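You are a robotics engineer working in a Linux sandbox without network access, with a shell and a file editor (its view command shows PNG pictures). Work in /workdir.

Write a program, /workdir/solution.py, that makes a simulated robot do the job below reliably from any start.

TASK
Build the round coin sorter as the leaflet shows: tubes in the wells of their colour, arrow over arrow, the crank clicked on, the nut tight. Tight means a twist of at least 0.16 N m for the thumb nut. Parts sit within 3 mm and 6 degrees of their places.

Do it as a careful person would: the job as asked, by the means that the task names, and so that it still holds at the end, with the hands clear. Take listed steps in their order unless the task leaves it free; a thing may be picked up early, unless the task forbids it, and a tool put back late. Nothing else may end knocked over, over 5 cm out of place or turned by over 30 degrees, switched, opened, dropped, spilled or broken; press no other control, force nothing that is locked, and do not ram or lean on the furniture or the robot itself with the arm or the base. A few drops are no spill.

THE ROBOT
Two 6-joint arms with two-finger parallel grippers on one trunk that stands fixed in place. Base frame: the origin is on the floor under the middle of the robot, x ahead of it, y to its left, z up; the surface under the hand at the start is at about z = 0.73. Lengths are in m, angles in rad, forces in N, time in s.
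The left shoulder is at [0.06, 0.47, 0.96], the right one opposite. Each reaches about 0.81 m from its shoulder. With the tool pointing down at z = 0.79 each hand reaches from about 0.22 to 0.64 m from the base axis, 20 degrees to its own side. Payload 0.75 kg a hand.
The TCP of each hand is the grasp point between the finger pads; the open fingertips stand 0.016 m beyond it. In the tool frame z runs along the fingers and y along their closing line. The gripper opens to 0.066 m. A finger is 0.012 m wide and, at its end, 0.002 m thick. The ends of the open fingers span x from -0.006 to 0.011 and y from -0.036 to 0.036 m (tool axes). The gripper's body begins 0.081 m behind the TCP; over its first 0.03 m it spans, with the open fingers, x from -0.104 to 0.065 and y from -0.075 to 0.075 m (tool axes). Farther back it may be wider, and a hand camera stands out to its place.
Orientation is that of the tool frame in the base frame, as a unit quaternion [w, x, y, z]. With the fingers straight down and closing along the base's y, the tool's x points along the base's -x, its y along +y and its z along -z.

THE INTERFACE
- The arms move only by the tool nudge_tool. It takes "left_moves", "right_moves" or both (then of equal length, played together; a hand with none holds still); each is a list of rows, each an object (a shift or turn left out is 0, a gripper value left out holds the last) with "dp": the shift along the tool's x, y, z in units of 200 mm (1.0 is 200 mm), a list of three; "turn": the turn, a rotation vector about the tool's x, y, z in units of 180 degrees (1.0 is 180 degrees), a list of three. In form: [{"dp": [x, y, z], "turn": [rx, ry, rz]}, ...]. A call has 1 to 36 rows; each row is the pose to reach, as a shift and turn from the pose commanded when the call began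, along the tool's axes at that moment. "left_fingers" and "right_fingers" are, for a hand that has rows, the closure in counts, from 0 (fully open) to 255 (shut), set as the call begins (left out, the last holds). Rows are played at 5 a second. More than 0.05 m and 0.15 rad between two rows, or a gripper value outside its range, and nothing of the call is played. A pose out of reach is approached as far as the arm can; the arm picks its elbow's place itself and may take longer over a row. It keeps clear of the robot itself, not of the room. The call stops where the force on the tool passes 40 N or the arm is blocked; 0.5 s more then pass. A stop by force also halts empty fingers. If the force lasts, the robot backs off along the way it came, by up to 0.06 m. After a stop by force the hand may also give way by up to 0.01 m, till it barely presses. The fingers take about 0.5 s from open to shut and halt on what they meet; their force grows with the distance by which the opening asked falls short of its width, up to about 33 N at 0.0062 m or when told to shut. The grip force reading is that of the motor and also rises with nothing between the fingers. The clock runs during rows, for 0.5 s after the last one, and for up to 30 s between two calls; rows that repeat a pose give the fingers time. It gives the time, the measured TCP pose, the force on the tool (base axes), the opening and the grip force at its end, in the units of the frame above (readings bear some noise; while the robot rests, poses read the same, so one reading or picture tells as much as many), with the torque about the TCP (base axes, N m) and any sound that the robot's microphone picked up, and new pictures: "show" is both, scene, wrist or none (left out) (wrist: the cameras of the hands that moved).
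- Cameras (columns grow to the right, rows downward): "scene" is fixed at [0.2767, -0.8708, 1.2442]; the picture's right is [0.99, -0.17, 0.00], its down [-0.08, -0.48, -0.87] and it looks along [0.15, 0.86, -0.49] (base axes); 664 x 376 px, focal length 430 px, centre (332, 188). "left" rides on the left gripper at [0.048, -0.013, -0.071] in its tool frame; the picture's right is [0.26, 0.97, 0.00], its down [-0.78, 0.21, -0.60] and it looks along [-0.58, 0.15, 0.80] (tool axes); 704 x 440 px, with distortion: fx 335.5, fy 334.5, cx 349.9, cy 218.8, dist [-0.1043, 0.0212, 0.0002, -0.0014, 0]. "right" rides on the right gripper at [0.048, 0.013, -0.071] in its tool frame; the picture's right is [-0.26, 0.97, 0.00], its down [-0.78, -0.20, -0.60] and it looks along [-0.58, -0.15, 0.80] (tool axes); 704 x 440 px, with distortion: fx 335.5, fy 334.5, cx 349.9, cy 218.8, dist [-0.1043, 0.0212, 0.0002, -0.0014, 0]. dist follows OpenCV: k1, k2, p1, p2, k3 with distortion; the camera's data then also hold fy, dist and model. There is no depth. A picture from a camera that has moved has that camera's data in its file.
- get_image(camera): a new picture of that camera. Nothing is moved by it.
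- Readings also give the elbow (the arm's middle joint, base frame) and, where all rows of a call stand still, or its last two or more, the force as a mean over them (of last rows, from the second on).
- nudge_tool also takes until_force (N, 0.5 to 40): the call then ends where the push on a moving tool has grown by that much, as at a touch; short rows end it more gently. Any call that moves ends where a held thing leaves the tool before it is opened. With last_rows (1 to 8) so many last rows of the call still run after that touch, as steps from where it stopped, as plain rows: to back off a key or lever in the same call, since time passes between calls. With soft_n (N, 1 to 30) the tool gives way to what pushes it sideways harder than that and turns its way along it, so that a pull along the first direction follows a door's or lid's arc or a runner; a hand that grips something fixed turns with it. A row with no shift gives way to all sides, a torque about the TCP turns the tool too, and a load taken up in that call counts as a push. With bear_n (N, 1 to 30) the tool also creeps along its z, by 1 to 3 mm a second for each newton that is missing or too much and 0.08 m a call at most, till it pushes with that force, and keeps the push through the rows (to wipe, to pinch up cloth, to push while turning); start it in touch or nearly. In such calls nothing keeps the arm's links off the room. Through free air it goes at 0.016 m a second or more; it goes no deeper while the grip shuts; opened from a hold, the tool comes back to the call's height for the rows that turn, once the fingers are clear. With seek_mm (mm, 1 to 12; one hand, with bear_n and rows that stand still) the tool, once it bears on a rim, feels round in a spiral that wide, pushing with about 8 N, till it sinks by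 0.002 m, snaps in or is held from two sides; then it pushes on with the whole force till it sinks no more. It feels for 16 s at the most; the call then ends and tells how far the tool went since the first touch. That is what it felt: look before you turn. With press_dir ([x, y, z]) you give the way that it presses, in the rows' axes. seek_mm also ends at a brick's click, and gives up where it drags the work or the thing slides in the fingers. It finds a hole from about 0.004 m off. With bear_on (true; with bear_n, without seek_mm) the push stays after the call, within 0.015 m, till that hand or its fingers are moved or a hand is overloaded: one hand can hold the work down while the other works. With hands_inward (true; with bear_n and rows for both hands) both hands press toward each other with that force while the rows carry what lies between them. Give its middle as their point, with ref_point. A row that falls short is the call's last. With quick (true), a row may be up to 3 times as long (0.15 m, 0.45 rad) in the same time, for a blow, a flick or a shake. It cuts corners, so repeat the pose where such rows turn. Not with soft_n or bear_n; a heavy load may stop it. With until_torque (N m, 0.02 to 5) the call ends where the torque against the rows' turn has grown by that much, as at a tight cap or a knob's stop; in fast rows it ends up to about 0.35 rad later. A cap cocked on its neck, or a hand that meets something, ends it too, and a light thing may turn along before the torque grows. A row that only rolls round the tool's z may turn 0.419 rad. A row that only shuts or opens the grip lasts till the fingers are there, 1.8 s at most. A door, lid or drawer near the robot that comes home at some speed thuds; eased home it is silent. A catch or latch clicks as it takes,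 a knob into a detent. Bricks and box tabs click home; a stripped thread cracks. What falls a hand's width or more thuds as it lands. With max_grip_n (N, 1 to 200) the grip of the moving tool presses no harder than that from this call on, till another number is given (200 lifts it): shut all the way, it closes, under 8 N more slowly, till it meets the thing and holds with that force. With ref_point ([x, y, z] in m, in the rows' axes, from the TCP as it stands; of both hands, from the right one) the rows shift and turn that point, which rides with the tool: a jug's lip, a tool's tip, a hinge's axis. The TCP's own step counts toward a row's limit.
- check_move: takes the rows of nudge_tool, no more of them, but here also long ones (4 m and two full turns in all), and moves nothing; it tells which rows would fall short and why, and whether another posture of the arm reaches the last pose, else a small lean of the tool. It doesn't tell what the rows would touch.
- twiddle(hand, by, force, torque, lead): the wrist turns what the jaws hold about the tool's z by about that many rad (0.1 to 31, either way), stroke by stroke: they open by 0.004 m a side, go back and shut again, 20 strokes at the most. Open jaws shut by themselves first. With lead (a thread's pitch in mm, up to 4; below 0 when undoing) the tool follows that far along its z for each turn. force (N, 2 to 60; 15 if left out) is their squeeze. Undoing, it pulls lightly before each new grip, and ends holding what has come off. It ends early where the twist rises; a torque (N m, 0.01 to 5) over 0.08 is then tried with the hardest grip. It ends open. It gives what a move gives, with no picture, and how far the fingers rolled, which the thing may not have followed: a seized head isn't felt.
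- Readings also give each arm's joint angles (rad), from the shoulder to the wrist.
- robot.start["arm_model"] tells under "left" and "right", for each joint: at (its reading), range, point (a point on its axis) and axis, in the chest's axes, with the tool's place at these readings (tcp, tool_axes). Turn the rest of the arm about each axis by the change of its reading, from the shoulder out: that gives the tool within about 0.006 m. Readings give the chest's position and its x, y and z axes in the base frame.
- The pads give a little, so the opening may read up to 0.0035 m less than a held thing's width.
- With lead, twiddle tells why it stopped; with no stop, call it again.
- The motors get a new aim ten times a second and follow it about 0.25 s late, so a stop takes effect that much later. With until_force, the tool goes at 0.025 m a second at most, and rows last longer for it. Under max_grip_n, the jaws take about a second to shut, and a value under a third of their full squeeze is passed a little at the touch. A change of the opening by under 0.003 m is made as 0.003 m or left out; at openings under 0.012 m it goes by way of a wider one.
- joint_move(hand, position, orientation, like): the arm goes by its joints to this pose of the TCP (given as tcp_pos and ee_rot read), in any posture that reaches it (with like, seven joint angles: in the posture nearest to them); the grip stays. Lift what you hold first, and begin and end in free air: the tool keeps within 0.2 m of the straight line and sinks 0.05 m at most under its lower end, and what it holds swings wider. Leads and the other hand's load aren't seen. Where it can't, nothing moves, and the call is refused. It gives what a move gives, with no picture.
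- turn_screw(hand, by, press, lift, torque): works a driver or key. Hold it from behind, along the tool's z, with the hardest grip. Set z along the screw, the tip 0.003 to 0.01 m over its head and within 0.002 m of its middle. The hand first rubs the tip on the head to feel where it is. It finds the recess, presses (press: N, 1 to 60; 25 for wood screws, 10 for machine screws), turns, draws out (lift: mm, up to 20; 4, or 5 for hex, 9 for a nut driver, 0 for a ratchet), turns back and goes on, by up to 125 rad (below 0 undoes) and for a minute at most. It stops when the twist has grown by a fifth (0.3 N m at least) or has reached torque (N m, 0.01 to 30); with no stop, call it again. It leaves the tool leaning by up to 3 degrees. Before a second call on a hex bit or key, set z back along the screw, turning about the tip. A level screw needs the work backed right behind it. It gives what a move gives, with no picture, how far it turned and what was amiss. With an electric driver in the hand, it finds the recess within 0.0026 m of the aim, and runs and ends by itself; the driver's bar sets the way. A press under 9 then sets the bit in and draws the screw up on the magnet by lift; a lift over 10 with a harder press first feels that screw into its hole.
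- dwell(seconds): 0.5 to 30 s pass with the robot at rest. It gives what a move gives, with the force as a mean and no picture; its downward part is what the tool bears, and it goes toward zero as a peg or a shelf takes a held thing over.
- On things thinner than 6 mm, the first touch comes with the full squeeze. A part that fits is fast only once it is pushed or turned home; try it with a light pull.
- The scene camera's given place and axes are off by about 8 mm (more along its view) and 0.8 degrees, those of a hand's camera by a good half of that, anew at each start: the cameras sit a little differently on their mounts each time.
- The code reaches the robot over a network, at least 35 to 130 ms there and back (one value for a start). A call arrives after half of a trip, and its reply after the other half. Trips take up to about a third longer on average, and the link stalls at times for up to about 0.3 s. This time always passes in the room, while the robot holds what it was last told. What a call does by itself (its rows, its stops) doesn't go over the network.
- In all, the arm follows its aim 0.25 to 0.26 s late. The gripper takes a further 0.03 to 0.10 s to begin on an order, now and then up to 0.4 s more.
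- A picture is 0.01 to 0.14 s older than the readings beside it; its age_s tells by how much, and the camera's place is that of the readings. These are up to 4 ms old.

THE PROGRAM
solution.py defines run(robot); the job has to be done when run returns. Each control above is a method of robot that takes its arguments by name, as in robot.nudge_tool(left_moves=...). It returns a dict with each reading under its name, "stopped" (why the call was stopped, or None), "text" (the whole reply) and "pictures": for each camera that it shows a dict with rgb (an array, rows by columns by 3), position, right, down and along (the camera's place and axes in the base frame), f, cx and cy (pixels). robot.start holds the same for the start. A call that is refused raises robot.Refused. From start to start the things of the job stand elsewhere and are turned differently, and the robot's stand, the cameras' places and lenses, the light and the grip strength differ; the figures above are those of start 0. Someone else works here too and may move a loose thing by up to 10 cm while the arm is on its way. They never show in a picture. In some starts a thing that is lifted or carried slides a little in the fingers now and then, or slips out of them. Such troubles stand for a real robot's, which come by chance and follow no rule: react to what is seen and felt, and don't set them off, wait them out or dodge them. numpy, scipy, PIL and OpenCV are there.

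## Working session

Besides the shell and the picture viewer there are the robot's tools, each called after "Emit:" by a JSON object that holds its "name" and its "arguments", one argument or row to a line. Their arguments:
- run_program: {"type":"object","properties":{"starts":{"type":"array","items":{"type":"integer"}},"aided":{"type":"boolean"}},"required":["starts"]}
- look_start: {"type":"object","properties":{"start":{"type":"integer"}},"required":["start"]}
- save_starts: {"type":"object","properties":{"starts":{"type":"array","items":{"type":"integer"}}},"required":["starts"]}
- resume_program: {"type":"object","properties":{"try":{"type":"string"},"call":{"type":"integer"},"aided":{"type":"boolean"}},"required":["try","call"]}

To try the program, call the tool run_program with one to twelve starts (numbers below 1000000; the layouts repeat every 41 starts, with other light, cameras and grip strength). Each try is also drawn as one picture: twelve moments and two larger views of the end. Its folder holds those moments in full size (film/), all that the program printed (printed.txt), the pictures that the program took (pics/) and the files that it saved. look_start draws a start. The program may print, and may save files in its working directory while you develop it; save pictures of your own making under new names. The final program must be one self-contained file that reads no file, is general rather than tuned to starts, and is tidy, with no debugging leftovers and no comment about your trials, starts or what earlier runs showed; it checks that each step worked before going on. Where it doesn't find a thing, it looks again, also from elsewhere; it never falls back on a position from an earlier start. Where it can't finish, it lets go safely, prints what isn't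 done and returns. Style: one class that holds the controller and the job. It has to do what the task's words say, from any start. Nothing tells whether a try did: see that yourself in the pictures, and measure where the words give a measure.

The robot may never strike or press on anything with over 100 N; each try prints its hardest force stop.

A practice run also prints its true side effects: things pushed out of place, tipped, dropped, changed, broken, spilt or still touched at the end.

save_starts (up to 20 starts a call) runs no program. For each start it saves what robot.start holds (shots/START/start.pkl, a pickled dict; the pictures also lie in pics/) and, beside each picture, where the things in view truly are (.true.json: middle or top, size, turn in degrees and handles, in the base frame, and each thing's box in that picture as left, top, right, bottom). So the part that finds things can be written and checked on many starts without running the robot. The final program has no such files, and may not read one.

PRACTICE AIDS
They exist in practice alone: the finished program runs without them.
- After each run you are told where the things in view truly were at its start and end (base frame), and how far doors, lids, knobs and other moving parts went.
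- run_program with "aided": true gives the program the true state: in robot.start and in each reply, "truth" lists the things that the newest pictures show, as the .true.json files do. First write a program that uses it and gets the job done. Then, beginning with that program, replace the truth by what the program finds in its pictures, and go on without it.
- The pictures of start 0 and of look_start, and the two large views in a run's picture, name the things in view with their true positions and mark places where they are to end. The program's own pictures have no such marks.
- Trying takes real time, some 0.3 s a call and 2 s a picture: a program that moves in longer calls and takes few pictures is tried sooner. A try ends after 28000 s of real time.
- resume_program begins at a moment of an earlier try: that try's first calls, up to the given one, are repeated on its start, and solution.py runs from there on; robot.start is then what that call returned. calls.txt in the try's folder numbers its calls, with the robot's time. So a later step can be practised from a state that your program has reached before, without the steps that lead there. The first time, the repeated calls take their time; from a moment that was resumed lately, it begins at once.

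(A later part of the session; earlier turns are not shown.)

```bash
cd /workdir && cat src/a_geom.py; cat src/dev.py; cat mk.py; cat x1.py
```

```text
"""Build the round coin sorter with two soft arms and their hand cameras.

Each arm first calibrates itself by looking at the sorter's base from several sides. The base is
pulled to where both arms reach it. Then every part is found by its outline and colour, picked up,
measured in the fingers, lowered into its place and inspected there. A part that goes missing is
searched for, and a crank or nut that has fallen over is stood up again.

Poses are 4 x 4 matrices, lengths are in m; only the drawings of the parts are in mm.
"""
from types import SimpleNamespace as Record

import cv2
import numpy as np
from scipy.optimize import least_squares
from scipy.spatial.transform import Rotation

MM = 1e-3
DEG = np.pi / 180
UP = np.array([0.0, 0.0, 1.0])


# ---------------------------------------------------------------- poses

def turn(vector):
    return cv2.Rodrigues(np.asarray(vector, float))[0]


def frame(position=(0, 0, 0), rotation=np.eye(3)):
    pose = np.eye(4)
    pose[:3, :3], pose[:3, 3] = rotation, position
    return pose


def upright(position, yaw=0.0):
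    return frame(position, turn(UP * yaw))


def inverse(pose):
    return frame(-pose[:3, :3].T @ pose[:3, 3], pose[:3, :3].T)


def carry(pose, points):
    return np.asarray(points) @ pose[:3, :3].T + pose[:3, 3]


def raised(pose, height):
    return frame(UP * height) @ pose


def moved(pose, step):
    """The pose shifted by step[:3] and turned about its own origin by step[3:], in outer axes."""
    return frame(pose[:3, 3] + step[:3], turn(step[3:]) @ pose[:3, :3])


def step_between(start, end):
    rotation = Rotation.from_matrix(end[:3, :3] @ start[:3, :3].T)
    return np.r_[end[:3, 3] - start[:3, 3], rotation.as_rotvec()]


def yaw_of(pose):
    return np.arctan2(pose[1, 0], pose[0, 0])


def wrap(angle, period=2 * np.pi):
    return (angle + period / 2) % period - period / 2


def polar(radius, degrees):
    return radius * np.cos(degrees * DEG), radius * np.sin(degrees * DEG)


def pointing_down(yaw, tilt, lean=0.0):
    """Tool axes with the fingers tilted from straight down toward the heading `yaw`."""
    return turn(UP * yaw) @ turn([0, -tilt, 0]) @ turn([lean, 0, 0]) @ np.diag([-1.0, 1, -1])


# ---------------------------------------------------------------- drawings of the parts

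def arc(x, y, z, radius, start=0, end=360):
    """Samples of an edge: each row holds a point and the edge's direction there."""
    count = int(np.clip(radius * 3, 12, 90) * (end - start) / 360) + 1
    c, s = polar(1, start + (np.arange(count) + 0.5) * (end - start) / count)
    return np.c_[x + radius * c, y + radius * s, np.full(count, z), -s, c, np.zeros(count)]


def line(start, end, spacing=3.0):
    span = np.subtract(end, start)
    length = np.linalg.norm(span)
    along = np.linspace(0.18, 0.82, max(3, int(0.64 * length / spacing)))
    return np.c_[start + along[:, None] * span, np.tile(span / length, (len(along), 1))]


def outline(corners, z, spacing=3.0):
    points = [(x, y, z) for x, y in corners]
    return np.vstack([line(a, b, spacing) for a, b in zip(points, points[1:] + points[:1])])


def cylinder(x, y, radius, low, high, holes=(), outlined=False):
    """An upright solid with round holes; `outlined` if its two sides show as edges."""
    return Record(centre=np.array([x, y]) * MM, radius=radius * MM, low=low * MM, high=high * MM,
                  holes=np.reshape(holes, (-1, 3)) * MM, outlined=outlined)


def shape(edges, solids, colour, painted, period, slack=16 * MM, fallen=(0, 0), **handling):
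    """A part: its edges, the upright cylinders it is made of, and points that show its colour.

    `period` is the turn after which it looks the same (0 for a round part). A fallen part lies
    rolled about its own y axis and then pitched, by the degrees in `fallen`.
    """
    edges = np.vstack(edges) * [MM, MM, MM, 1, 1, 1]
    axes = turn([fallen[1] * DEG, 0, 0]) @ turn([0, fallen[0] * DEG, 0])
    return Record(edges=edges, solids=solids, colour=np.array(colour, float),
                  painted=np.vstack(painted)[:, :3] * MM, period=period * DEG,
                  height=max(s.high for s in solids), slack=slack,
                  rest=on_floor(edges, axes) if any(fallen) else np.eye(4), **handling)


def on_floor(edges, axes):
    """The pose in which a part with these edges, turned to these axes, touches the height 0."""
    return frame(-UP * (edges[:, :3] @ axes[2]).min(), axes)


def standing(form, pose):
    return upright(pose[:3, 3], yaw_of(pose) if form.period else 0)


def seat(x, y, z):
    return frame(np.array([x, y, z]) * MM)


def axial_grips(height, yaws=range(-180, 180, 10)):
    """Ways to take a round part: the point between the pads, and the hand's heading."""
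    return [(np.array([0, 0, height]) * MM, yaw * DEG) for yaw in yaws]


# name: direction of its well on the base, the coin's diameter, colour; in the leaflet's order
TUBES = {
    'purple tube': (-22.5, 23.43, (135, 70, 170)), 'green tube': (292.5, 21.4, (85, 155, 60)),
    'orange tube': (247.5, 20.3, (235, 125, 40)), 'blue tube': (202.5, 18.0, (55, 105, 190)),
    'yellow tube': (157.5, 28.4, (235, 195, 35)), 'teal tube': (112.5, 27.3, (50, 155, 145)),
    'red tube': (67.5, 25.9, (200, 55, 45)), 'white tube': (22.5, 24.5, (215, 210, 205))}
PILLARS = {'first pillar': -45, 'second pillar': 45, 'third pillar': 225, 'fourth pillar': 135}
WELLS = [(*polar(52, angle), coin / 2) for angle, coin, _ in TUBES.values()]
CORNERS = (45, 135, 225, 315)


def draw_base():
    edges = [arc(x, y, 0, coin + 3.65) for x, y, coin in WELLS]
    edges += [arc(*polar(88, a), 0, 4.3) for a in CORNERS]
    label = np.array([(4.55, 9.07), (-4.55, 9.07), (-4.55, -9.07), (4.55, -9.07)])
    edges += [outline(label + (1.5 * x, 1.5 * y), 0, 2.2) for x, y, _ in WELLS]
    edges += [outline([(-93.35, 0), (-79.9, -8.3), (-79.9, 8.3)], 0, 1.8),
              outline([(90, 90), (-95, 90), (-95, -90), (90, -90)], 0, 6)]
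    webs = [(np.array([*polar(48, a), -2]) * MM, (a + flip) * DEG)
            for a in (0, 225, 270, 315) for flip in (0, 180)]
    solids = [cylinder(0, 0, 82, -22, 0, [(x, y, coin + 3.65) for x, y, coin in WELLS])]
    solids += [cylinder(*polar(88, a), 28, -22, 0) for a in CORNERS]
    return shape(edges, solids, (72, 74, 78),
                 [arc(0, 0, 0, 20), [(*polar(73, a), 0, 0, 0, 0) for a in CORNERS]], 360,
                 grips=webs, width=14 * MM, slack=5 * MM, seat=seat(0, 0, 0))


def draw_tube(angle, coin, colour):
    inner, outer = coin / 2 + 0.1, coin / 2 + 3.1
    return shape([arc(0, 0, 75, inner), arc(0, 0, 75, outer), arc(0, 0, 3, outer)],
                 [cylinder(0, 0, outer, 3, 75, [(0, 0, inner)], True)], colour,
                 [arc(0, 0, 75, inner + 1.5)[::3]], 0, grips=axial_grips(66), width=2 * outer * MM,
                 slack=6 * MM, seat=seat(*polar(52, angle), -16.7), entry=12 * MM)


def draw_pillar(angle, held=False):
    """A pillar stands in a socket, so its lower peg shows only while it is held."""
    edges = [arc(0, 0, 14, 7), arc(0, 0, 78, 7), arc(0, 0, 92, 2.5)] + held * [arc(0, 0, 2.3, 4)]
    solids = [cylinder(0, 0, 4, 2.3, 14, (), held), cylinder(0, 0, 7, 14, 78, (), True),
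              cylinder(0, 0, 4, 78, 90, (), True)]
    return shape(edges, solids, (190, 170, 160), [[(0, 0, z) for z in range(35, 90, 8)]], 0,
                 grips=axial_grips(66), width=14 * MM, seat=seat(*polar(88, angle), -14),
                 slack=10 * MM, entry=14 * MM)


def draw_ears():
    edges = [arc(*polar(88, a), 4, 4.95) for a in CORNERS]
    edges += [arc(*polar(88, a), 4, 10.8, a - 90, a + 90) for a in CORNERS]
    solids = [cylinder(*polar(r, a), 10.8, 0, 4, [(*polar(88, a), 4.95)])
              for a in CORNERS for r in (80, 88)]
    return edges, solids


def draw_plate():
    edges, solids = draw_ears()
    edges += [arc(x, y, 4, coin + rim) for x, y, coin in WELLS for rim in (0, 3.5)]
    edges += [arc(0, 0, 4, 74, a + 14, a + 76) for a in (45, 225, 315)]
    edges += [outline([(-88, 0), (-74.5, -9), (-74.5, 9)], 4, 2),
              arc(0, 0, 4, 7), arc(0, 0, 49, 7), arc(0, 0, 64.5, 3)]
    solids += [cylinder(0, 0, 74, 0, 4, WELLS), cylinder(-78, 0, 9, 0, 4),
               cylinder(0, 0, 7, 4, 49, (), True), cylinder(0, 0, 3, 49, 64.5, (), True)]
    return shape(edges, solids, (215, 212, 205), [arc(0, 0, 4, 24)[::6]], 360,
                 grips=axial_grips(28), width=14 * MM, seat=seat(0, 0, 64), entry=14 * MM)


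def draw_ring():
    edges, solids = draw_ears()
    edges += [arc(0, 0, 24, 72), arc(0, 0, 24, 68.9), arc(0, 0, 0, 68.9)]
    solids += [cylinder(0, 0, 72, 0, 24, [(0, 0, 68.9)], True)]
    # The ring is taken by its wall just ahead of an ear, which the hand's camera then sees.
    wall = [(np.array([*polar(70.45, a + side * off), 13]) * MM, (a + side * (off + 90)) * DEG)
            for a in CORNERS for off in (16, 22) for side in (-1, 1)]
    return shape(edges, solids, (55, 56, 60), [arc(0, 0, 23, 70.45)[::6]], 90,
                 grips=wall, width=3 * MM, seat=seat(0, 0, 68), entry=10 * MM)


def draw_wheel():
    notches = range(30, 390, 60)
    edges = [arc(*polar(54.8, a), 3, 15.26, a + 63, a + 297) for a in notches]
    edges += [arc(0, 0, 3, 65.75, a + 15, a + 45) for a in notches]
    edges += [arc(0, 0, 26, 12.4), arc(0, 0, 26, 7.4)]
    solids = [cylinder(0, 0, 65.75, 0, 3, [(*polar(54.8, a), 15.26) for a in notches]),
              cylinder(0, 0, 13.9, 3, 25, [(0, 0, 7.4)], True)]
    return shape(edges, solids, (230, 115, 55), [arc(0, 0, 3, 30)[::6]], 60,
                 grips=axial_grips(14), width=27.8 * MM, seat=seat(0, 0, 68), entry=45 * MM)


def draw_crank():
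    edges = [arc(0, 0, 16, 18), arc(0, 0, 16, 7.6), arc(0, 0, 0, 18, -60, 240),
             arc(0, -60, 35.7, 10), arc(0, -60, 18, 10), arc(0, -60, 40.8, 7)]
    edges += [line((x, -14, 14.4), (x, -56, 14.4)) for x in (-7.7, 7.7)]
    solids = [cylinder(0, 0, 18, 0, 16, [(0, 0, 7.6)], True),
              cylinder(0, -60, 10, 18, 37, (), True)]
    solids += [cylinder(0, -y, 7.7, 8, 14.4) for y in range(22, 64, 8)]
    return shape(edges, solids, (210, 55, 50), [arc(0, -60, 40, 4)[::2]], 360,
                 grips=axial_grips(9, range(50, 131, 10)) + axial_grips(9, range(-130, -49, 10)),
                 width=36 * MM, seat=seat(0, 0, 86), entry=27 * MM)


def draw_collar():
    return shape([arc(0, 0, 10, 12), arc(0, 0, 10, 7.5), arc(0, 0, 0, 12)],
                 [cylinder(0, 0, 12, 0, 10, [(0, 0, 7.5)], True)], (220, 218, 212),
                 [arc(0, 0, 10, 9.7)[::3]], 0, grips=axial_grips(9), width=24 * MM,
                 seat=seat(0, 0, 102.5), entry=10.5 * MM)


def draw_nut():
    corners = [polar(14.1, a) for a in range(0, 360, 30)]
    # The nut is taken by two flats, with its axis on that of the wrist.
    flats = [(np.array([*polar(-1.5, a), 9]) * MM, a * DEG) for a in range(-165, 180, 30)]
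    return shape([outline(corners, 14.5, 1), arc(0, 0, 14.5, 3.25), outline(corners, 3.5, 1)],
                 [cylinder(0, 0, 13.75, 3.5, 14.5, [(0, 0, 3.25)])], (205, 165, 60),
                 [arc(0, 0, 14.5, 8.5)[::3]], 30, grips=flats,
                 width=27.4 * MM, seat=seat(0, 0, 118.7), entry=9.8 * MM)


def draw_fallen_crank(roll, pitch):
    edges = [arc(0, 0, 0, 18), arc(0, 0, 16, 18), arc(0, -43.7, 0, 4.5), arc(0, -60, 40.8, 7)]
    edges += [line((x, -8, z), (x, -80, z)) for x in (-7.7, 7.7) for z in (10, 14.8)]
    solids = [cylinder(0, 0, 18, 0, 16, (), True), cylinder(0, -43.7, 4.5, 0, 10, (), True),
              cylinder(0, -60, 8.6, 15, 26, (), True), cylinder(0, -60, 9.7, 26, 37, (), True)]
    solids += [cylinder(0, -y, 7.7, 10, 14.8) for y in range(22, 64, 8)]
    # On its side it is taken by the knob; upside down the knob is covered, so by the arm.
    point, yaw, width = ((0, -60, 30), 0, 20) if abs(roll) < 150 else ((0, -34, 14), 90, 15.4)
    return shape(edges, solids, (45, 45, 48), [line((0, -10, 12), (0, -70, 12), 6)], 360,
                 grips=[(np.array(point) * MM, (yaw + flip) * DEG) for flip in (0, 180)],
                 width=width * MM, fallen=(roll, pitch))


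def draw_fallen_nut(roll):
    edges = [arc(0, 0, z, radius)
             for z, radius in ((0, 3.25), (0, 7.8), (3.5, 13.9), (14.5, 13.9), (14.5, 3.25))]
    solids = [cylinder(0, 0, 13.9, z, z + 2.75, (), True) for z in (11.75, 9, 6.25, 3.5)]
    # The colour of its boss tells which way round it lies.
    return shape(edges, [*solids, cylinder(0, 0, 7.8, 0, 3.5, (), True)], (205, 165, 60),
                 [arc(0, 0, 1.5, 5.5), arc(0, 0, 9, 10)[::6]], 30 if roll == 180 else 360,
                 fallen=(roll, 0), grips=axial_grips(9, (0, 180)), width=27.4 * MM)


SHAPES = {'base': draw_base(),
          **{name: draw_tube(*data) for name, data in TUBES.items()},
          **{name: draw_pillar(angle) for name, angle in PILLARS.items()},
          'gauge plate': draw_plate(), 'hopper ring': draw_ring(), 'coin wheel': draw_wheel(),
          'crank': draw_crank(), 'collar': draw_collar(), 'thumb nut': draw_nut()}
HELD_SHAPES = {**SHAPES, **{name: draw_pillar(angle, True) for name, angle in PILLARS.items()}}
FALLEN_SHAPES = {
    'crank': [draw_fallen_crank(180, -19), draw_fallen_crank(90, 7), draw_fallen_crank(-90, 7)],
    'thumb nut': [draw_fallen_nut(180), draw_fallen_nut(90)]}
PARTS = list(SHAPES)[1:]
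THREAD = 6 * MM               # how far the nut runs down from its seat on the thread's start


# ================= dev harness =================
import pickle, time, traceback, functools
np.set_printoptions(suppress=True, linewidth=220, precision=1)
LOG = []; LENIENT = False
import builtins
_out = open('log.txt', 'w')
def print(*a, **k): builtins.print(*a, file=_out, flush=True)
T0 = time.time()
class Tap:
    def __init__(s, r): s.r = r; s.n = 0; s.start = r.start; s.Refused = r.Refused; s.t = r.start['t']
    def __getattr__(s, k):
        f = getattr(s.r, k)
        def g(**kw):
            o = f(**kw); s.n += 1; s.t = o.get('t', s.t)
            if o.get('stopped'): print('   !! stopped', s.n, o['stopped'])
            for l in o['text'].split('\n'):
                if l.startswith('heard') or 'short' in l or 'reach' in l or 'clear' in l: print('   ~~', s.n, l)
            return o
        return g
def lean_of(pose): return np.arccos(np.clip(pose[2, 2], -1, 1))
def nm(form): return next((k for k, v in SHAPES.items() if v is form), None) or 'fallen %.0f' % (np.sign(form.rest[0, 2]) * lean_of(form.rest) / DEG)
def mm(v): return np.round(np.asarray(v) * 1000, 1)
def ps(T): return 'None' if T is None else '%s y%.1f l%.1f' % (mm(T[:3, 3]), yaw_of(T) / DEG, lean_of(T) / DEG)
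def fs(f): return 'n%d s%.2f d%s r%s' % (f.seen, f.share, mm(f.step[:3]), f.step[3:] / DEG)
LASTFIT = [None]; _fit = fit
def fit(*a, **k): LASTFIT[0] = _fit(*a, **k); return LASTFIT[0]
class Dev(CoinSorterBuilder):
    def say(s, *a): print('[%d %.0f]' % (s.robot.n, s.robot.t), *a)
    def state(s): return {k: v for k, v in vars(s).items() if k != 'robot'}
    def check(s, tag):
        pickle.dump(s.state(), open('ck_%s.pkl' % tag.replace(' ', '_'), 'wb')); s.say('== checkpoint', tag)
    def look(s, arm):
        v = super().look(arm); import sys
        LOG.append(dict(n=s.robot.n, by=sys._getframe(1).f_code.co_name + '/' + sys._getframe(2).f_code.co_name, side=arm.side, joints=v.joints, cal=arm.calibration.copy(), opening=arm.opening, gains=arm.gains.copy(),
                        poses=dict(s.poses), built=list(s.built), held=arm.held, grip=arm.grip, tool=v.tool, camera=v.camera))
        return v
    def follow(s, arm, path, free=True, opening=None):
        q0 = arm.joints; r = super().follow(arm, path, free, opening)
        if VERBOSE > 1:
            e = step_between(true_forward(arm, np.array(path[-1]))[0], s.tool(arm))
            s.say('      mv', arm.side[0], len(path), 'dq', np.round((path[-1] - q0) * 1000).astype(int), 'miss', mm(arm.joints - path[-1]), 'xyz', mm(e[:3]), 'F', s.reading[arm.side + '_contact_force'])
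        return r
    def play(s, arm, commands, opening=None):
        r = super().play(arm, commands, opening); import sys
        f = sys._getframe(1); by = f.f_code.co_name
        if VERBOSE > 1 and by in ('settle', 'lower', 'feel_about'):
            g, p = f.f_locals.get('goal', np.eye(4)), f.f_locals.get('point', np.zeros(3))
            s.say('      mv', by, len(commands), mm(carry(s.tool(arm), p) - carry(g, p)), step_between(g, s.tool(arm))[3:] / DEG, 'off', mm(arm.command - arm.joints), s.reading[arm.side + '_contact_force'])
        return r
    def settle(s, arm, goal, point, tol):
        n = s.robot.n; super().settle(arm, goal, point, tol)
        if VERBOSE: s.say('   settle', s.robot.n - n, mm(carry(s.tool(arm), point) - carry(goal, point)), step_between(goal, s.tool(arm))[3:] / DEG)
    def lower(s, arm, goal, point, *a, **k):
        r = super().lower(arm, goal, point, *a, **k)
        if VERBOSE: s.say('   lower', a, mm(carry(s.tool(arm), point) - carry(goal, point)), step_between(goal, s.tool(arm))[3:] / DEG, 'off', mm(arm.command - arm.joints), s.reading[arm.side + '_contact_force'], s.reading[arm.side + '_opening'])
        return r
    def spot(s, view, name, centre, radius, **k):
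        old = s.poses.get(name); r = super().spot(view, name, centre, radius, **k)
        if r is not None or radius < .1: s.say('  spot', name, ps(r), '' if old is None or r is None else mm(r[:3, 3] - old[:3, 3]))
        return r
    def sight_base(s, view, *a):
        r = super().sight_base(view, *a)
        if VERBOSE or r is None: s.say('  base', view.arm.side, ps(r))
        return r
    def circle_base(s, arm, views):
        r = super().circle_base(arm, views); c = arm.calibration
        s.say('cal', arm.side, 'misfit %.1f' % np.abs(s.fit_calibration(s.base_moves).fun).max(), s.base_moves, c[:6] / DEG, mm(c[6:9]), c[9:12] / DEG, mm(c[12:16]), mm(c[16:]), 'gains', np.round(arm.gains * 100), ps(s.poses['base'])); return r
    def working_spot(s):
        r = super().working_spot(); s.say('spot for base', ps(r)); return r
    def plan_grip(s, arm, name, goal):
        g = super().plan_grip(arm, name, goal)
        if VERBOSE: s.say('  plan', name, arm.side, 'yaw %.0f tilt %.0f' % (np.arctan2(-g[0, 1], g[1, 1]) / DEG, 180 - lean_of(g) / DEG), 'stretch %.3f %.3f' % (stretch(arm, s.poses[name] @ g), stretch(arm, goal @ g)))
        return g
    def grasp(s, arm, form, *a):
        r = super().grasp(arm, form, *a); s.say('  grasp', nm(form), r, mm(arm.opening), mm(form.width)); return r
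    def plan_turn(s, arm, form, pose):
        t = time.time(); r = super().plan_turn(arm, form, pose)
        s.say('  PLAN TURN', nm(form), ps(pose), '->', r and (ps(r[1]), 'tilts %.0f %.0f' % (180 - lean_of(pose @ r[0]) / DEG, 180 - lean_of(r[1] @ r[0]) / DEG)), '%.1f s' % (time.time() - t)); return r
    def recognise(s, view, name, *a):
        t = time.time(); r = super().recognise(view, name, *a)
        s.say('  recognise', name, r and (nm(r.form), fs(r), ps(r.pose), Rotation.from_matrix(r.pose[:3, :3]).as_euler('ZXY', degrees=True)), '%.1f s' % (time.time() - t)); return r
    def check_sorter(s, *a, **k):
        r = super().check_sorter(*a, **k); s.say('  sorter', fs(LASTFIT[0]), '' if r else 'NOT THERE'); return r
    def find_sorter(s, *a):
        r = super().find_sorter(*a); s.say('  FIND sorter', mm(r), ps(s.poses['base']), fs(LASTFIT[0])); return r
    def check_grip(s, view):
        f = super().check_grip(view); s.say('  grip', fs(f)); return f
    def inspect(s, arm, name, *a):
        r = super().inspect(arm, name, *a); e = step_between(s.seat_of(name), s.poses[name]) if name in s.poses else np.zeros(6)
        s.say('INSPECT', name, r, mm(e[:3]), e[3:] / DEG, 'real %.0f' % (time.time() - T0)); return r
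    def roll(s, arm, angle, pace, **k):
        r = super().roll(arm, angle, pace, **k)
        s.say('   roll %.2f q6 %.3f' % (angle, arm.joints[5]), r, mm(s.tool(arm)[:3, 3] - s.seat_of('thumb nut')[:3, 3]), 'T', s.reading[arm.side + '_wrist_torque'][2], s.reading[arm.side + '_contact_force'], mm(arm.opening)); return r
    def click_on(s, arm):
        n = s.robot.n; r = super().click_on(arm); s.say('  CLICK', r, s.robot.n - n); return r
    def grip_nut(s, arm):
        r = super().grip_nut(arm); s.say('   grip_nut', arm.side, r, mm(arm.opening)); return r
    def screw_on(s):
        s.check('screw'); r = super().screw_on(); s.say('  SCREW', r); return r
    def build(s):
        try: super().build()
        except Exception as e: traceback.print_exc(file=_out); builtins.print('FAILED', repr(e)[:200]); raise
    def mount(s, name):
        s.check(name); super().mount(name)
def clearing(b, x, y):
    b.clearing = np.array([x, y])
    for a in b.arms: b.relax(a)
_sight = sightings
def sightings(view, form, centre, radius, *a, **k):
    r = _sight(view, form, centre, radius, *a, **k)
    if abs(radius - .024) < 1e-9: print('[- -]   OWN LOOK', r and (fs(r[0]), mm((r[0].pose @ inverse(form.rest))[:3, 3] - centre)))
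    return r
def run(robot):
    t0 = time.time()
    if STATES:
        def conv(st):
            for a in st['arms']:
                if not hasattr(a, 'sense'):
                    a.sense = np.r_[np.ones(5), np.sign(a.axes[5] @ a.tool[:3, 2])]; a.axes = a.axes * a.sense[:, None]
                    for k in 'zero', 'joints', 'command', 'direction': setattr(a, k, getattr(a, k) * a.sense)
                    a.calibration = a.calibration * np.r_[a.sense, np.ones(13)]
                    if a.sense[5] < 0: a.friction = a.friction.copy(); a.friction[:, 5] = -a.friction[::-1, 5]
                    for v in st['base_views']:
                        if v.arm is a: v.joints = v.joints * a.sense
            return st
        st, n0, tag = min(((conv(pickle.loads(p)), n, g) for p, n, g in STATES), key=lambda e: sum(np.abs(a.joints - np.array(robot.start[a.side + '_joint angles'])[JOINTS] * a.sense).sum() for a in e[0]['arms']))
        b = Dev.__new__(Dev); vars(b).update(st); b.tag = tag; b.robot = Tap(robot); b.robot.n = n0; b.sounds = []; b.note(robot.start); print('resumed', tag)
    else:
        pickle.dump(robot.start, open('start.pkl', 'wb')); b = Dev(Tap(robot))
    try: script(b)
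    except Exception as e: traceback.print_exc(file=_out); builtins.print('FAILED', repr(e)[:200])
    pickle.dump(LOG, open('log.pkl', 'wb')); b.check('end'); builtins.print('real %.0f s' % (time.time() - t0), 'built', len(b.built))
"""mk.py 'script body' [verbose] [checkpoint file, call]...  -> solution.py (dev build)"""
import sys,textwrap
src=''.join(open('/workdir/src/%s.py'%f).read() for f in('a_geom','b_vision','c_arm','d_job','dev'))
st=[(open(f,'rb').read(),int(n),f) for f,n in zip(sys.argv[3::2],sys.argv[4::2])]
src+='VERBOSE=%s\nSTATES=%r\ndef script(b):\n%s\n'%(sys.argv[2] if len(sys.argv)>2 else 0,st,textwrap.indent(sys.argv[1],'    '))
compile(src,'s','exec');open('/workdir/solution.py','w').write(src)
b.run()
```

```bash
cd /workdir && python3 - <<'E'
from PIL import Image, ImageDraw
fs=[366,372,388,398]
m=Image.new('RGB',(4*480,900))
for i,n in enumerate(fs):
    im=Image.open(f'runs/056_start23/pics/{n}_left.png').convert('RGB').crop((280,0,440,300))
    im=im.point(lambda v:int(255*(v/255)**0.55)).resize((480,900),Image.LANCZOS); ImageDraw.Draw(im).text((5,5),str(n),fill=(255,0,0))
    m.paste(im,(i*480,0))
m.save('v/m23.png')
E
```

```text
(no output)
```

View /workdir/v/m23.png

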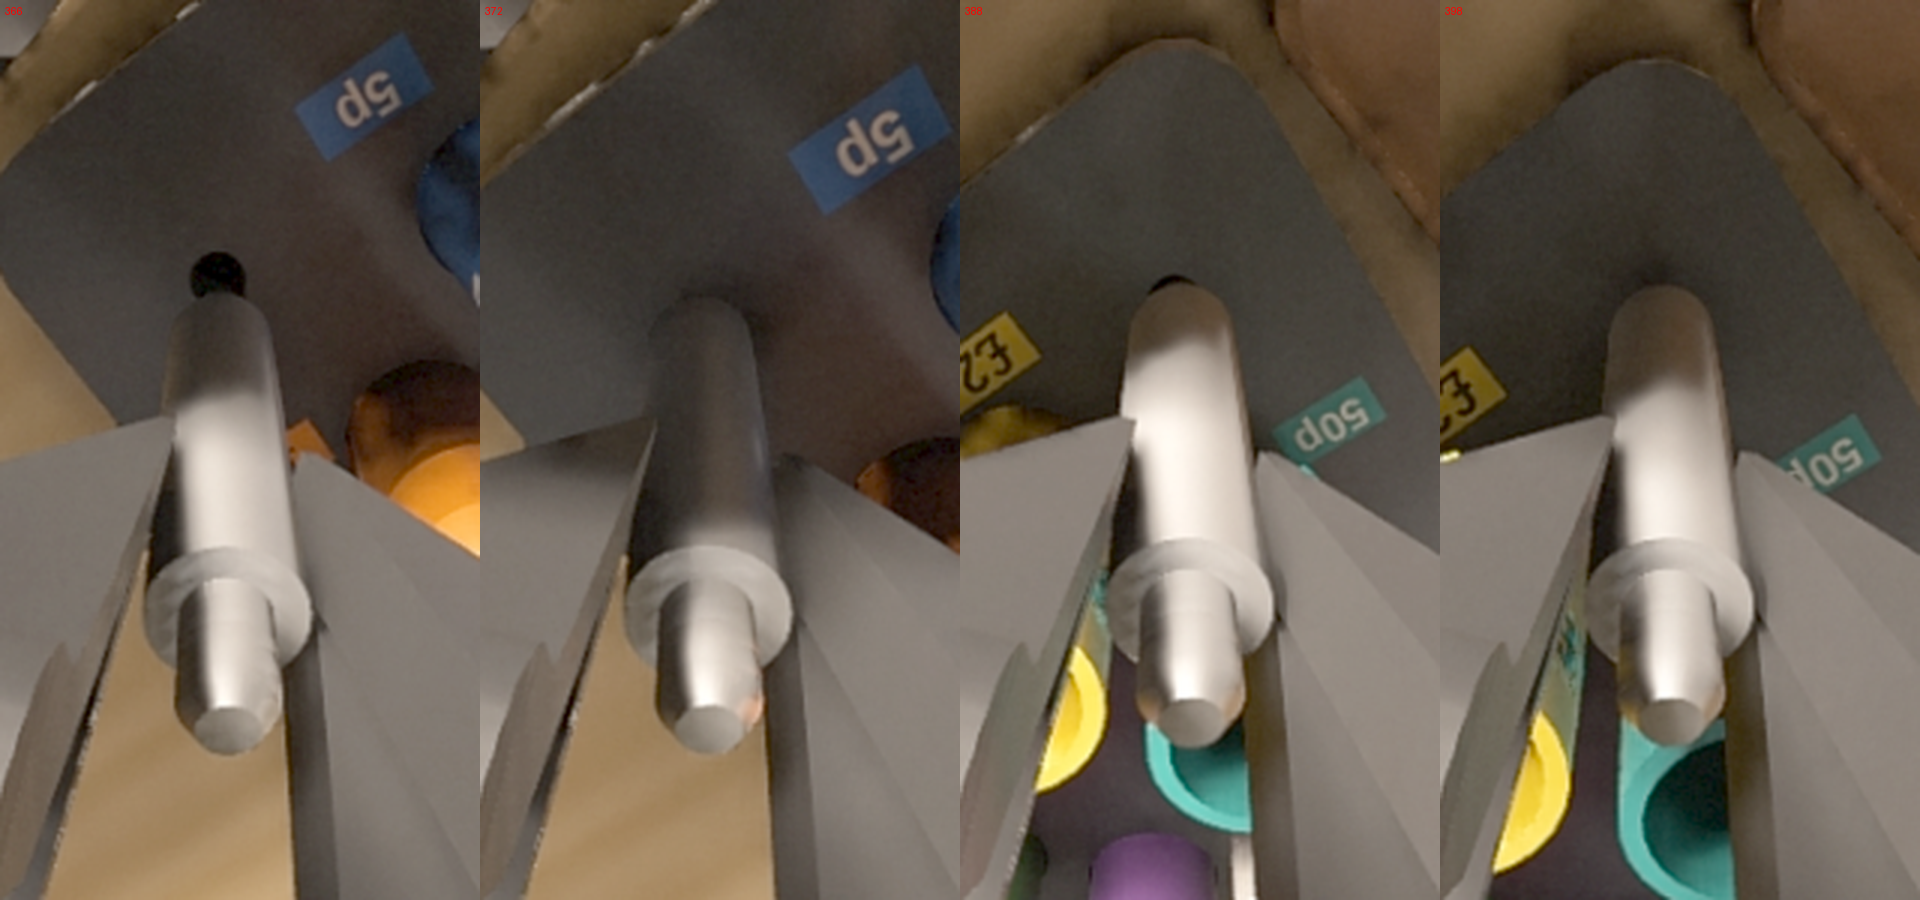

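```bash
cd /workdir && python3 mk.py "
b.prepare()
for name in PARTS[:12]: b.mount(name)" 1 && tail -5 solution.py
```

```text
STATES=[]
def script(b):

    b.prepare()
    for name in PARTS[:12]: b.mount(name)
```

Emit:
{"name": "run_program", "arguments": {
  "starts": [23]
}}

```text
start 23: the program ran to its end; ended at 621 s after 357 calls; force stops 0; side effects: none; picture: runs/057_start23/film.png
truly, at the start (base frame, m): round coin sorter base middle [0.396, -0.09, 0.741], turned -105.0 degrees; five pence tube middle [0.35, 0.278, 0.771], turned -90.0 degrees; one penny tube middle [0.27, 0.344, 0.771], turned -90.0 degrees; twenty pence tube middle [0.35, 0.146, 0.771], turned -90.0 degrees; one pound tube middle [0.27, 0.212, 0.771], turned -90.0 degrees; ten pence tube middle [0.35, 0.344, 0.771], turned -90.0 degrees; two pence tube middle [0.27, 0.278, 0.771], turned -90.0 degrees; fifty pence tube middle [0.27, 0.146, 0.771], turned -90.0 degrees; two pound tube middle [0.35, 0.212, 0.771], turned -90.0 degrees; pillar middle [0.455, 0.2, 0.78], turned -90.0 degrees; pillar middle [0.52, 0.2, 0.78], turned -90.0 degrees; pillar middle [0.455, 0.14, 0.78], turned -90.0 degrees; pillar middle [0.52, 0.14, 0.78], turned -90.0 degrees; gauge plate middle [0.461, -0.336, 0.766], turned -88.0 degrees; hopper ring middle [0.292, -0.444, 0.746], turned -88.0 degrees; coin wheel middle [0.49, 0.307, 0.747], turned -90.0 degrees
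truly, at the end (base frame, m): round coin sorter base middle [0.311, -0.003, 0.741], turned -99.0 degrees; five pence tube middle [0.263, -0.016, 0.773], turned -103.0 degrees; one penny tube middle [0.287, -0.048, 0.773], turned -97.0 degrees; twenty pence tube middle [0.326, -0.054, 0.773], turned -99.0 degrees; one pound tube middle [0.358, -0.03, 0.773], turned -99.0 degrees; ten pence tube middle [0.364, 0.009, 0.773], turned -97.0 degrees; two pence tube middle [0.341, 0.041, 0.773], turned -97.0 degrees; fifty pence tube middle [0.301, 0.047, 0.773], turned -99.0 degrees; two pound tube middle [0.269, 0.023, 0.773], turned -100.0 degrees; pillar middle [0.365, -0.074, 0.784], turned -103.0 degrees; pillar middle [0.243, -0.055, 0.784], turned -92.0 degrees; pillar middle [0.384, 0.048, 0.784], turned -100.0 degrees; pillar middle [0.262, 0.067, 0.784], turned -100.0 degrees; gauge plate middle [0.461, -0.336, 0.766], turned -88.0 degrees; hopper ring middle [0.292, -0.444, 0.746], turned -88.0 degrees; coin wheel middle [0.49, 0.307, 0.747], turned -90.0 degrees
real 720 s built 13
```

```bash
cd /workdir && cp final_056.py solution.py; grep -n "checkpoint first pillar" runs/057_start23/log.txt; sed -n '/checkpoint third pillar/,$p' runs/057_start23/log.txt; ls runs/057_start23/pics | tail -12
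```

```text
189:[260 486] == checkpoint first pillar
[314 559] == checkpoint third pillar
[314 559]   plan third pillar left yaw -50 tilt 0 stretch 0.540 0.562
[316 562]   plan third pillar left yaw -50 tilt 0 stretch 0.539 0.562
[317 564]    settle 0 [ 0.5 -0.  -0.1] [-0.2 -0.2  0.3]
[319 566]    lower (0.015,) [ 0.1  0.9 -0.2] [-0.1 -0.  -0.3] off [-1.  -4.  -0.9  3.8 -5.  -1.6] [1.4, -0.8, 4.0] 0.0255
[319 566]    settle 0 [ 0.1  0.9 -0.2] [-0.1 -0.  -0.3]
[320 568]   grasp third pillar True 12.5 14.0
[323 575]   grip n56 s0.77 d[ 1.1  0.3 -1.1] r[ 0.6 -0.1 -0.1]
[323 575]   sorter n496 s0.78 d[-0.3 -0.2  0.4] r[-0.2 -0.  -0. ] 
[323 575]    settle 0 [  0.7  -2.1 -10.5] [-0.3  0.4  0.2]
[324 577]    lower (0.004,) [-0.7  1.  -5.4] [0.2 0.7 0.2] off [  1.7 -10.5   6.1   0.6   0.3   2.3] [2.2, -7.6, 4.3] 0.0125
[328 581]    settle 4 [-0.5 -0.2 -6.6] [-0.1  0.6 -0.1]
[330 583]    lower (0.005,) [-0.6  0.6 -1.1] [ 0.1  0.6 -0.1] off [ 1.6 -9.   0.2 -4.8 -2.6 -4.7] [-3.1, 3.9, 4.1] 0.0125
[331 583]   grip n40 s0.65 d[ 0.  -0.1  0.6] r[0.8 0.6 0. ]
[331 583]   sorter n322 s0.80 d[ 0.  -0.1  0. ] r[-0.2  0.  -0. ] 
[335 589]   sorter n986 s0.84 d[ 0.3  0.4 -0.3] r[-0.   0.   0.1] 
[335 589] INSPECT third pillar True [-0.4  0.6  0.4] [-0.3  0.1 -0. ] real 668
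[335 589] == checkpoint fourth pillar
[335 589]   plan fourth pillar left yaw -40 tilt 0 stretch 0.572 0.456
[337 593]   plan fourth pillar left yaw -40 tilt 0 stretch 0.571 0.456
[338 595]    settle 0 [1.  0.8 0.6] [0.2 0.1 0. ]
[339 597]    lower (0.015,) [-0.5  1.9 -2. ] [0.2 0.2 0.1] off [-0.7 -4.6 -4.   6.8 -1.8  0.7] [2.9, -1.2, 4.7] 0.026
[342 600]    settle 3 [-0.2 -0.2 -5. ] [-0.3  0.3  0.1]
[343 601]   grasp fourth pillar True 12.5 14.0
[346 608]   grip n49 s0.84 d[-1.2 -0.1  0.6] r[ 0.3  0.1 -0. ]
[346 608]   sorter n257 s0.84 d[-0.3 -0.4  0.1] r[-0.1 -0.1 -0.1] 
[346 608]    settle 0 [-1.  -0.9 -1.6] [-0.2  0.4  0.2]
[349 611]    lower (0.004,) [0.3 0.7 0.2] [ 0.2  0.1 -0.1] off [  0.1  -5.5   2.6   0.8 -11.3   2.9] [0.8, -0.5, 4.2] 0.0125
[349 611]    settle 0 [0.3 0.7 0.2] [ 0.2  0.1 -0.1]
[352 615]    lower (0.005,) [ 0.1 -0.2  1. ] [ 0.2  0.1 -0.2] off [ -1.5  -7.    6.7   1.6 -13.8   3.1] [-1.1, -1.0, 4.2] 0.0125
[353 615]   grip n44 s0.84 d[-0.1  0.1  0. ] r[-0.   0.1 -0. ]
[353 615]   sorter n231 s0.88 d[0.  0.2 0.1] r[-0. -0.  0.] 
[357 621]   sorter n1192 s0.80 d[ 0.1 -0.2 -0.2] r[ 0.1 -0.1  0. ] 
[357 621] INSPECT fourth pillar True [ 0.3 -0.   0.3] [-0.3 -0.3  0. ] real 720
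[357 621] == checkpoint end
374_left.json
374_left.png
378_left.json
378_left.png
380_left.json
380_left.png
390_left.json
390_left.png
397_left.json
397_left.png
401_left.json
401_left.png
```

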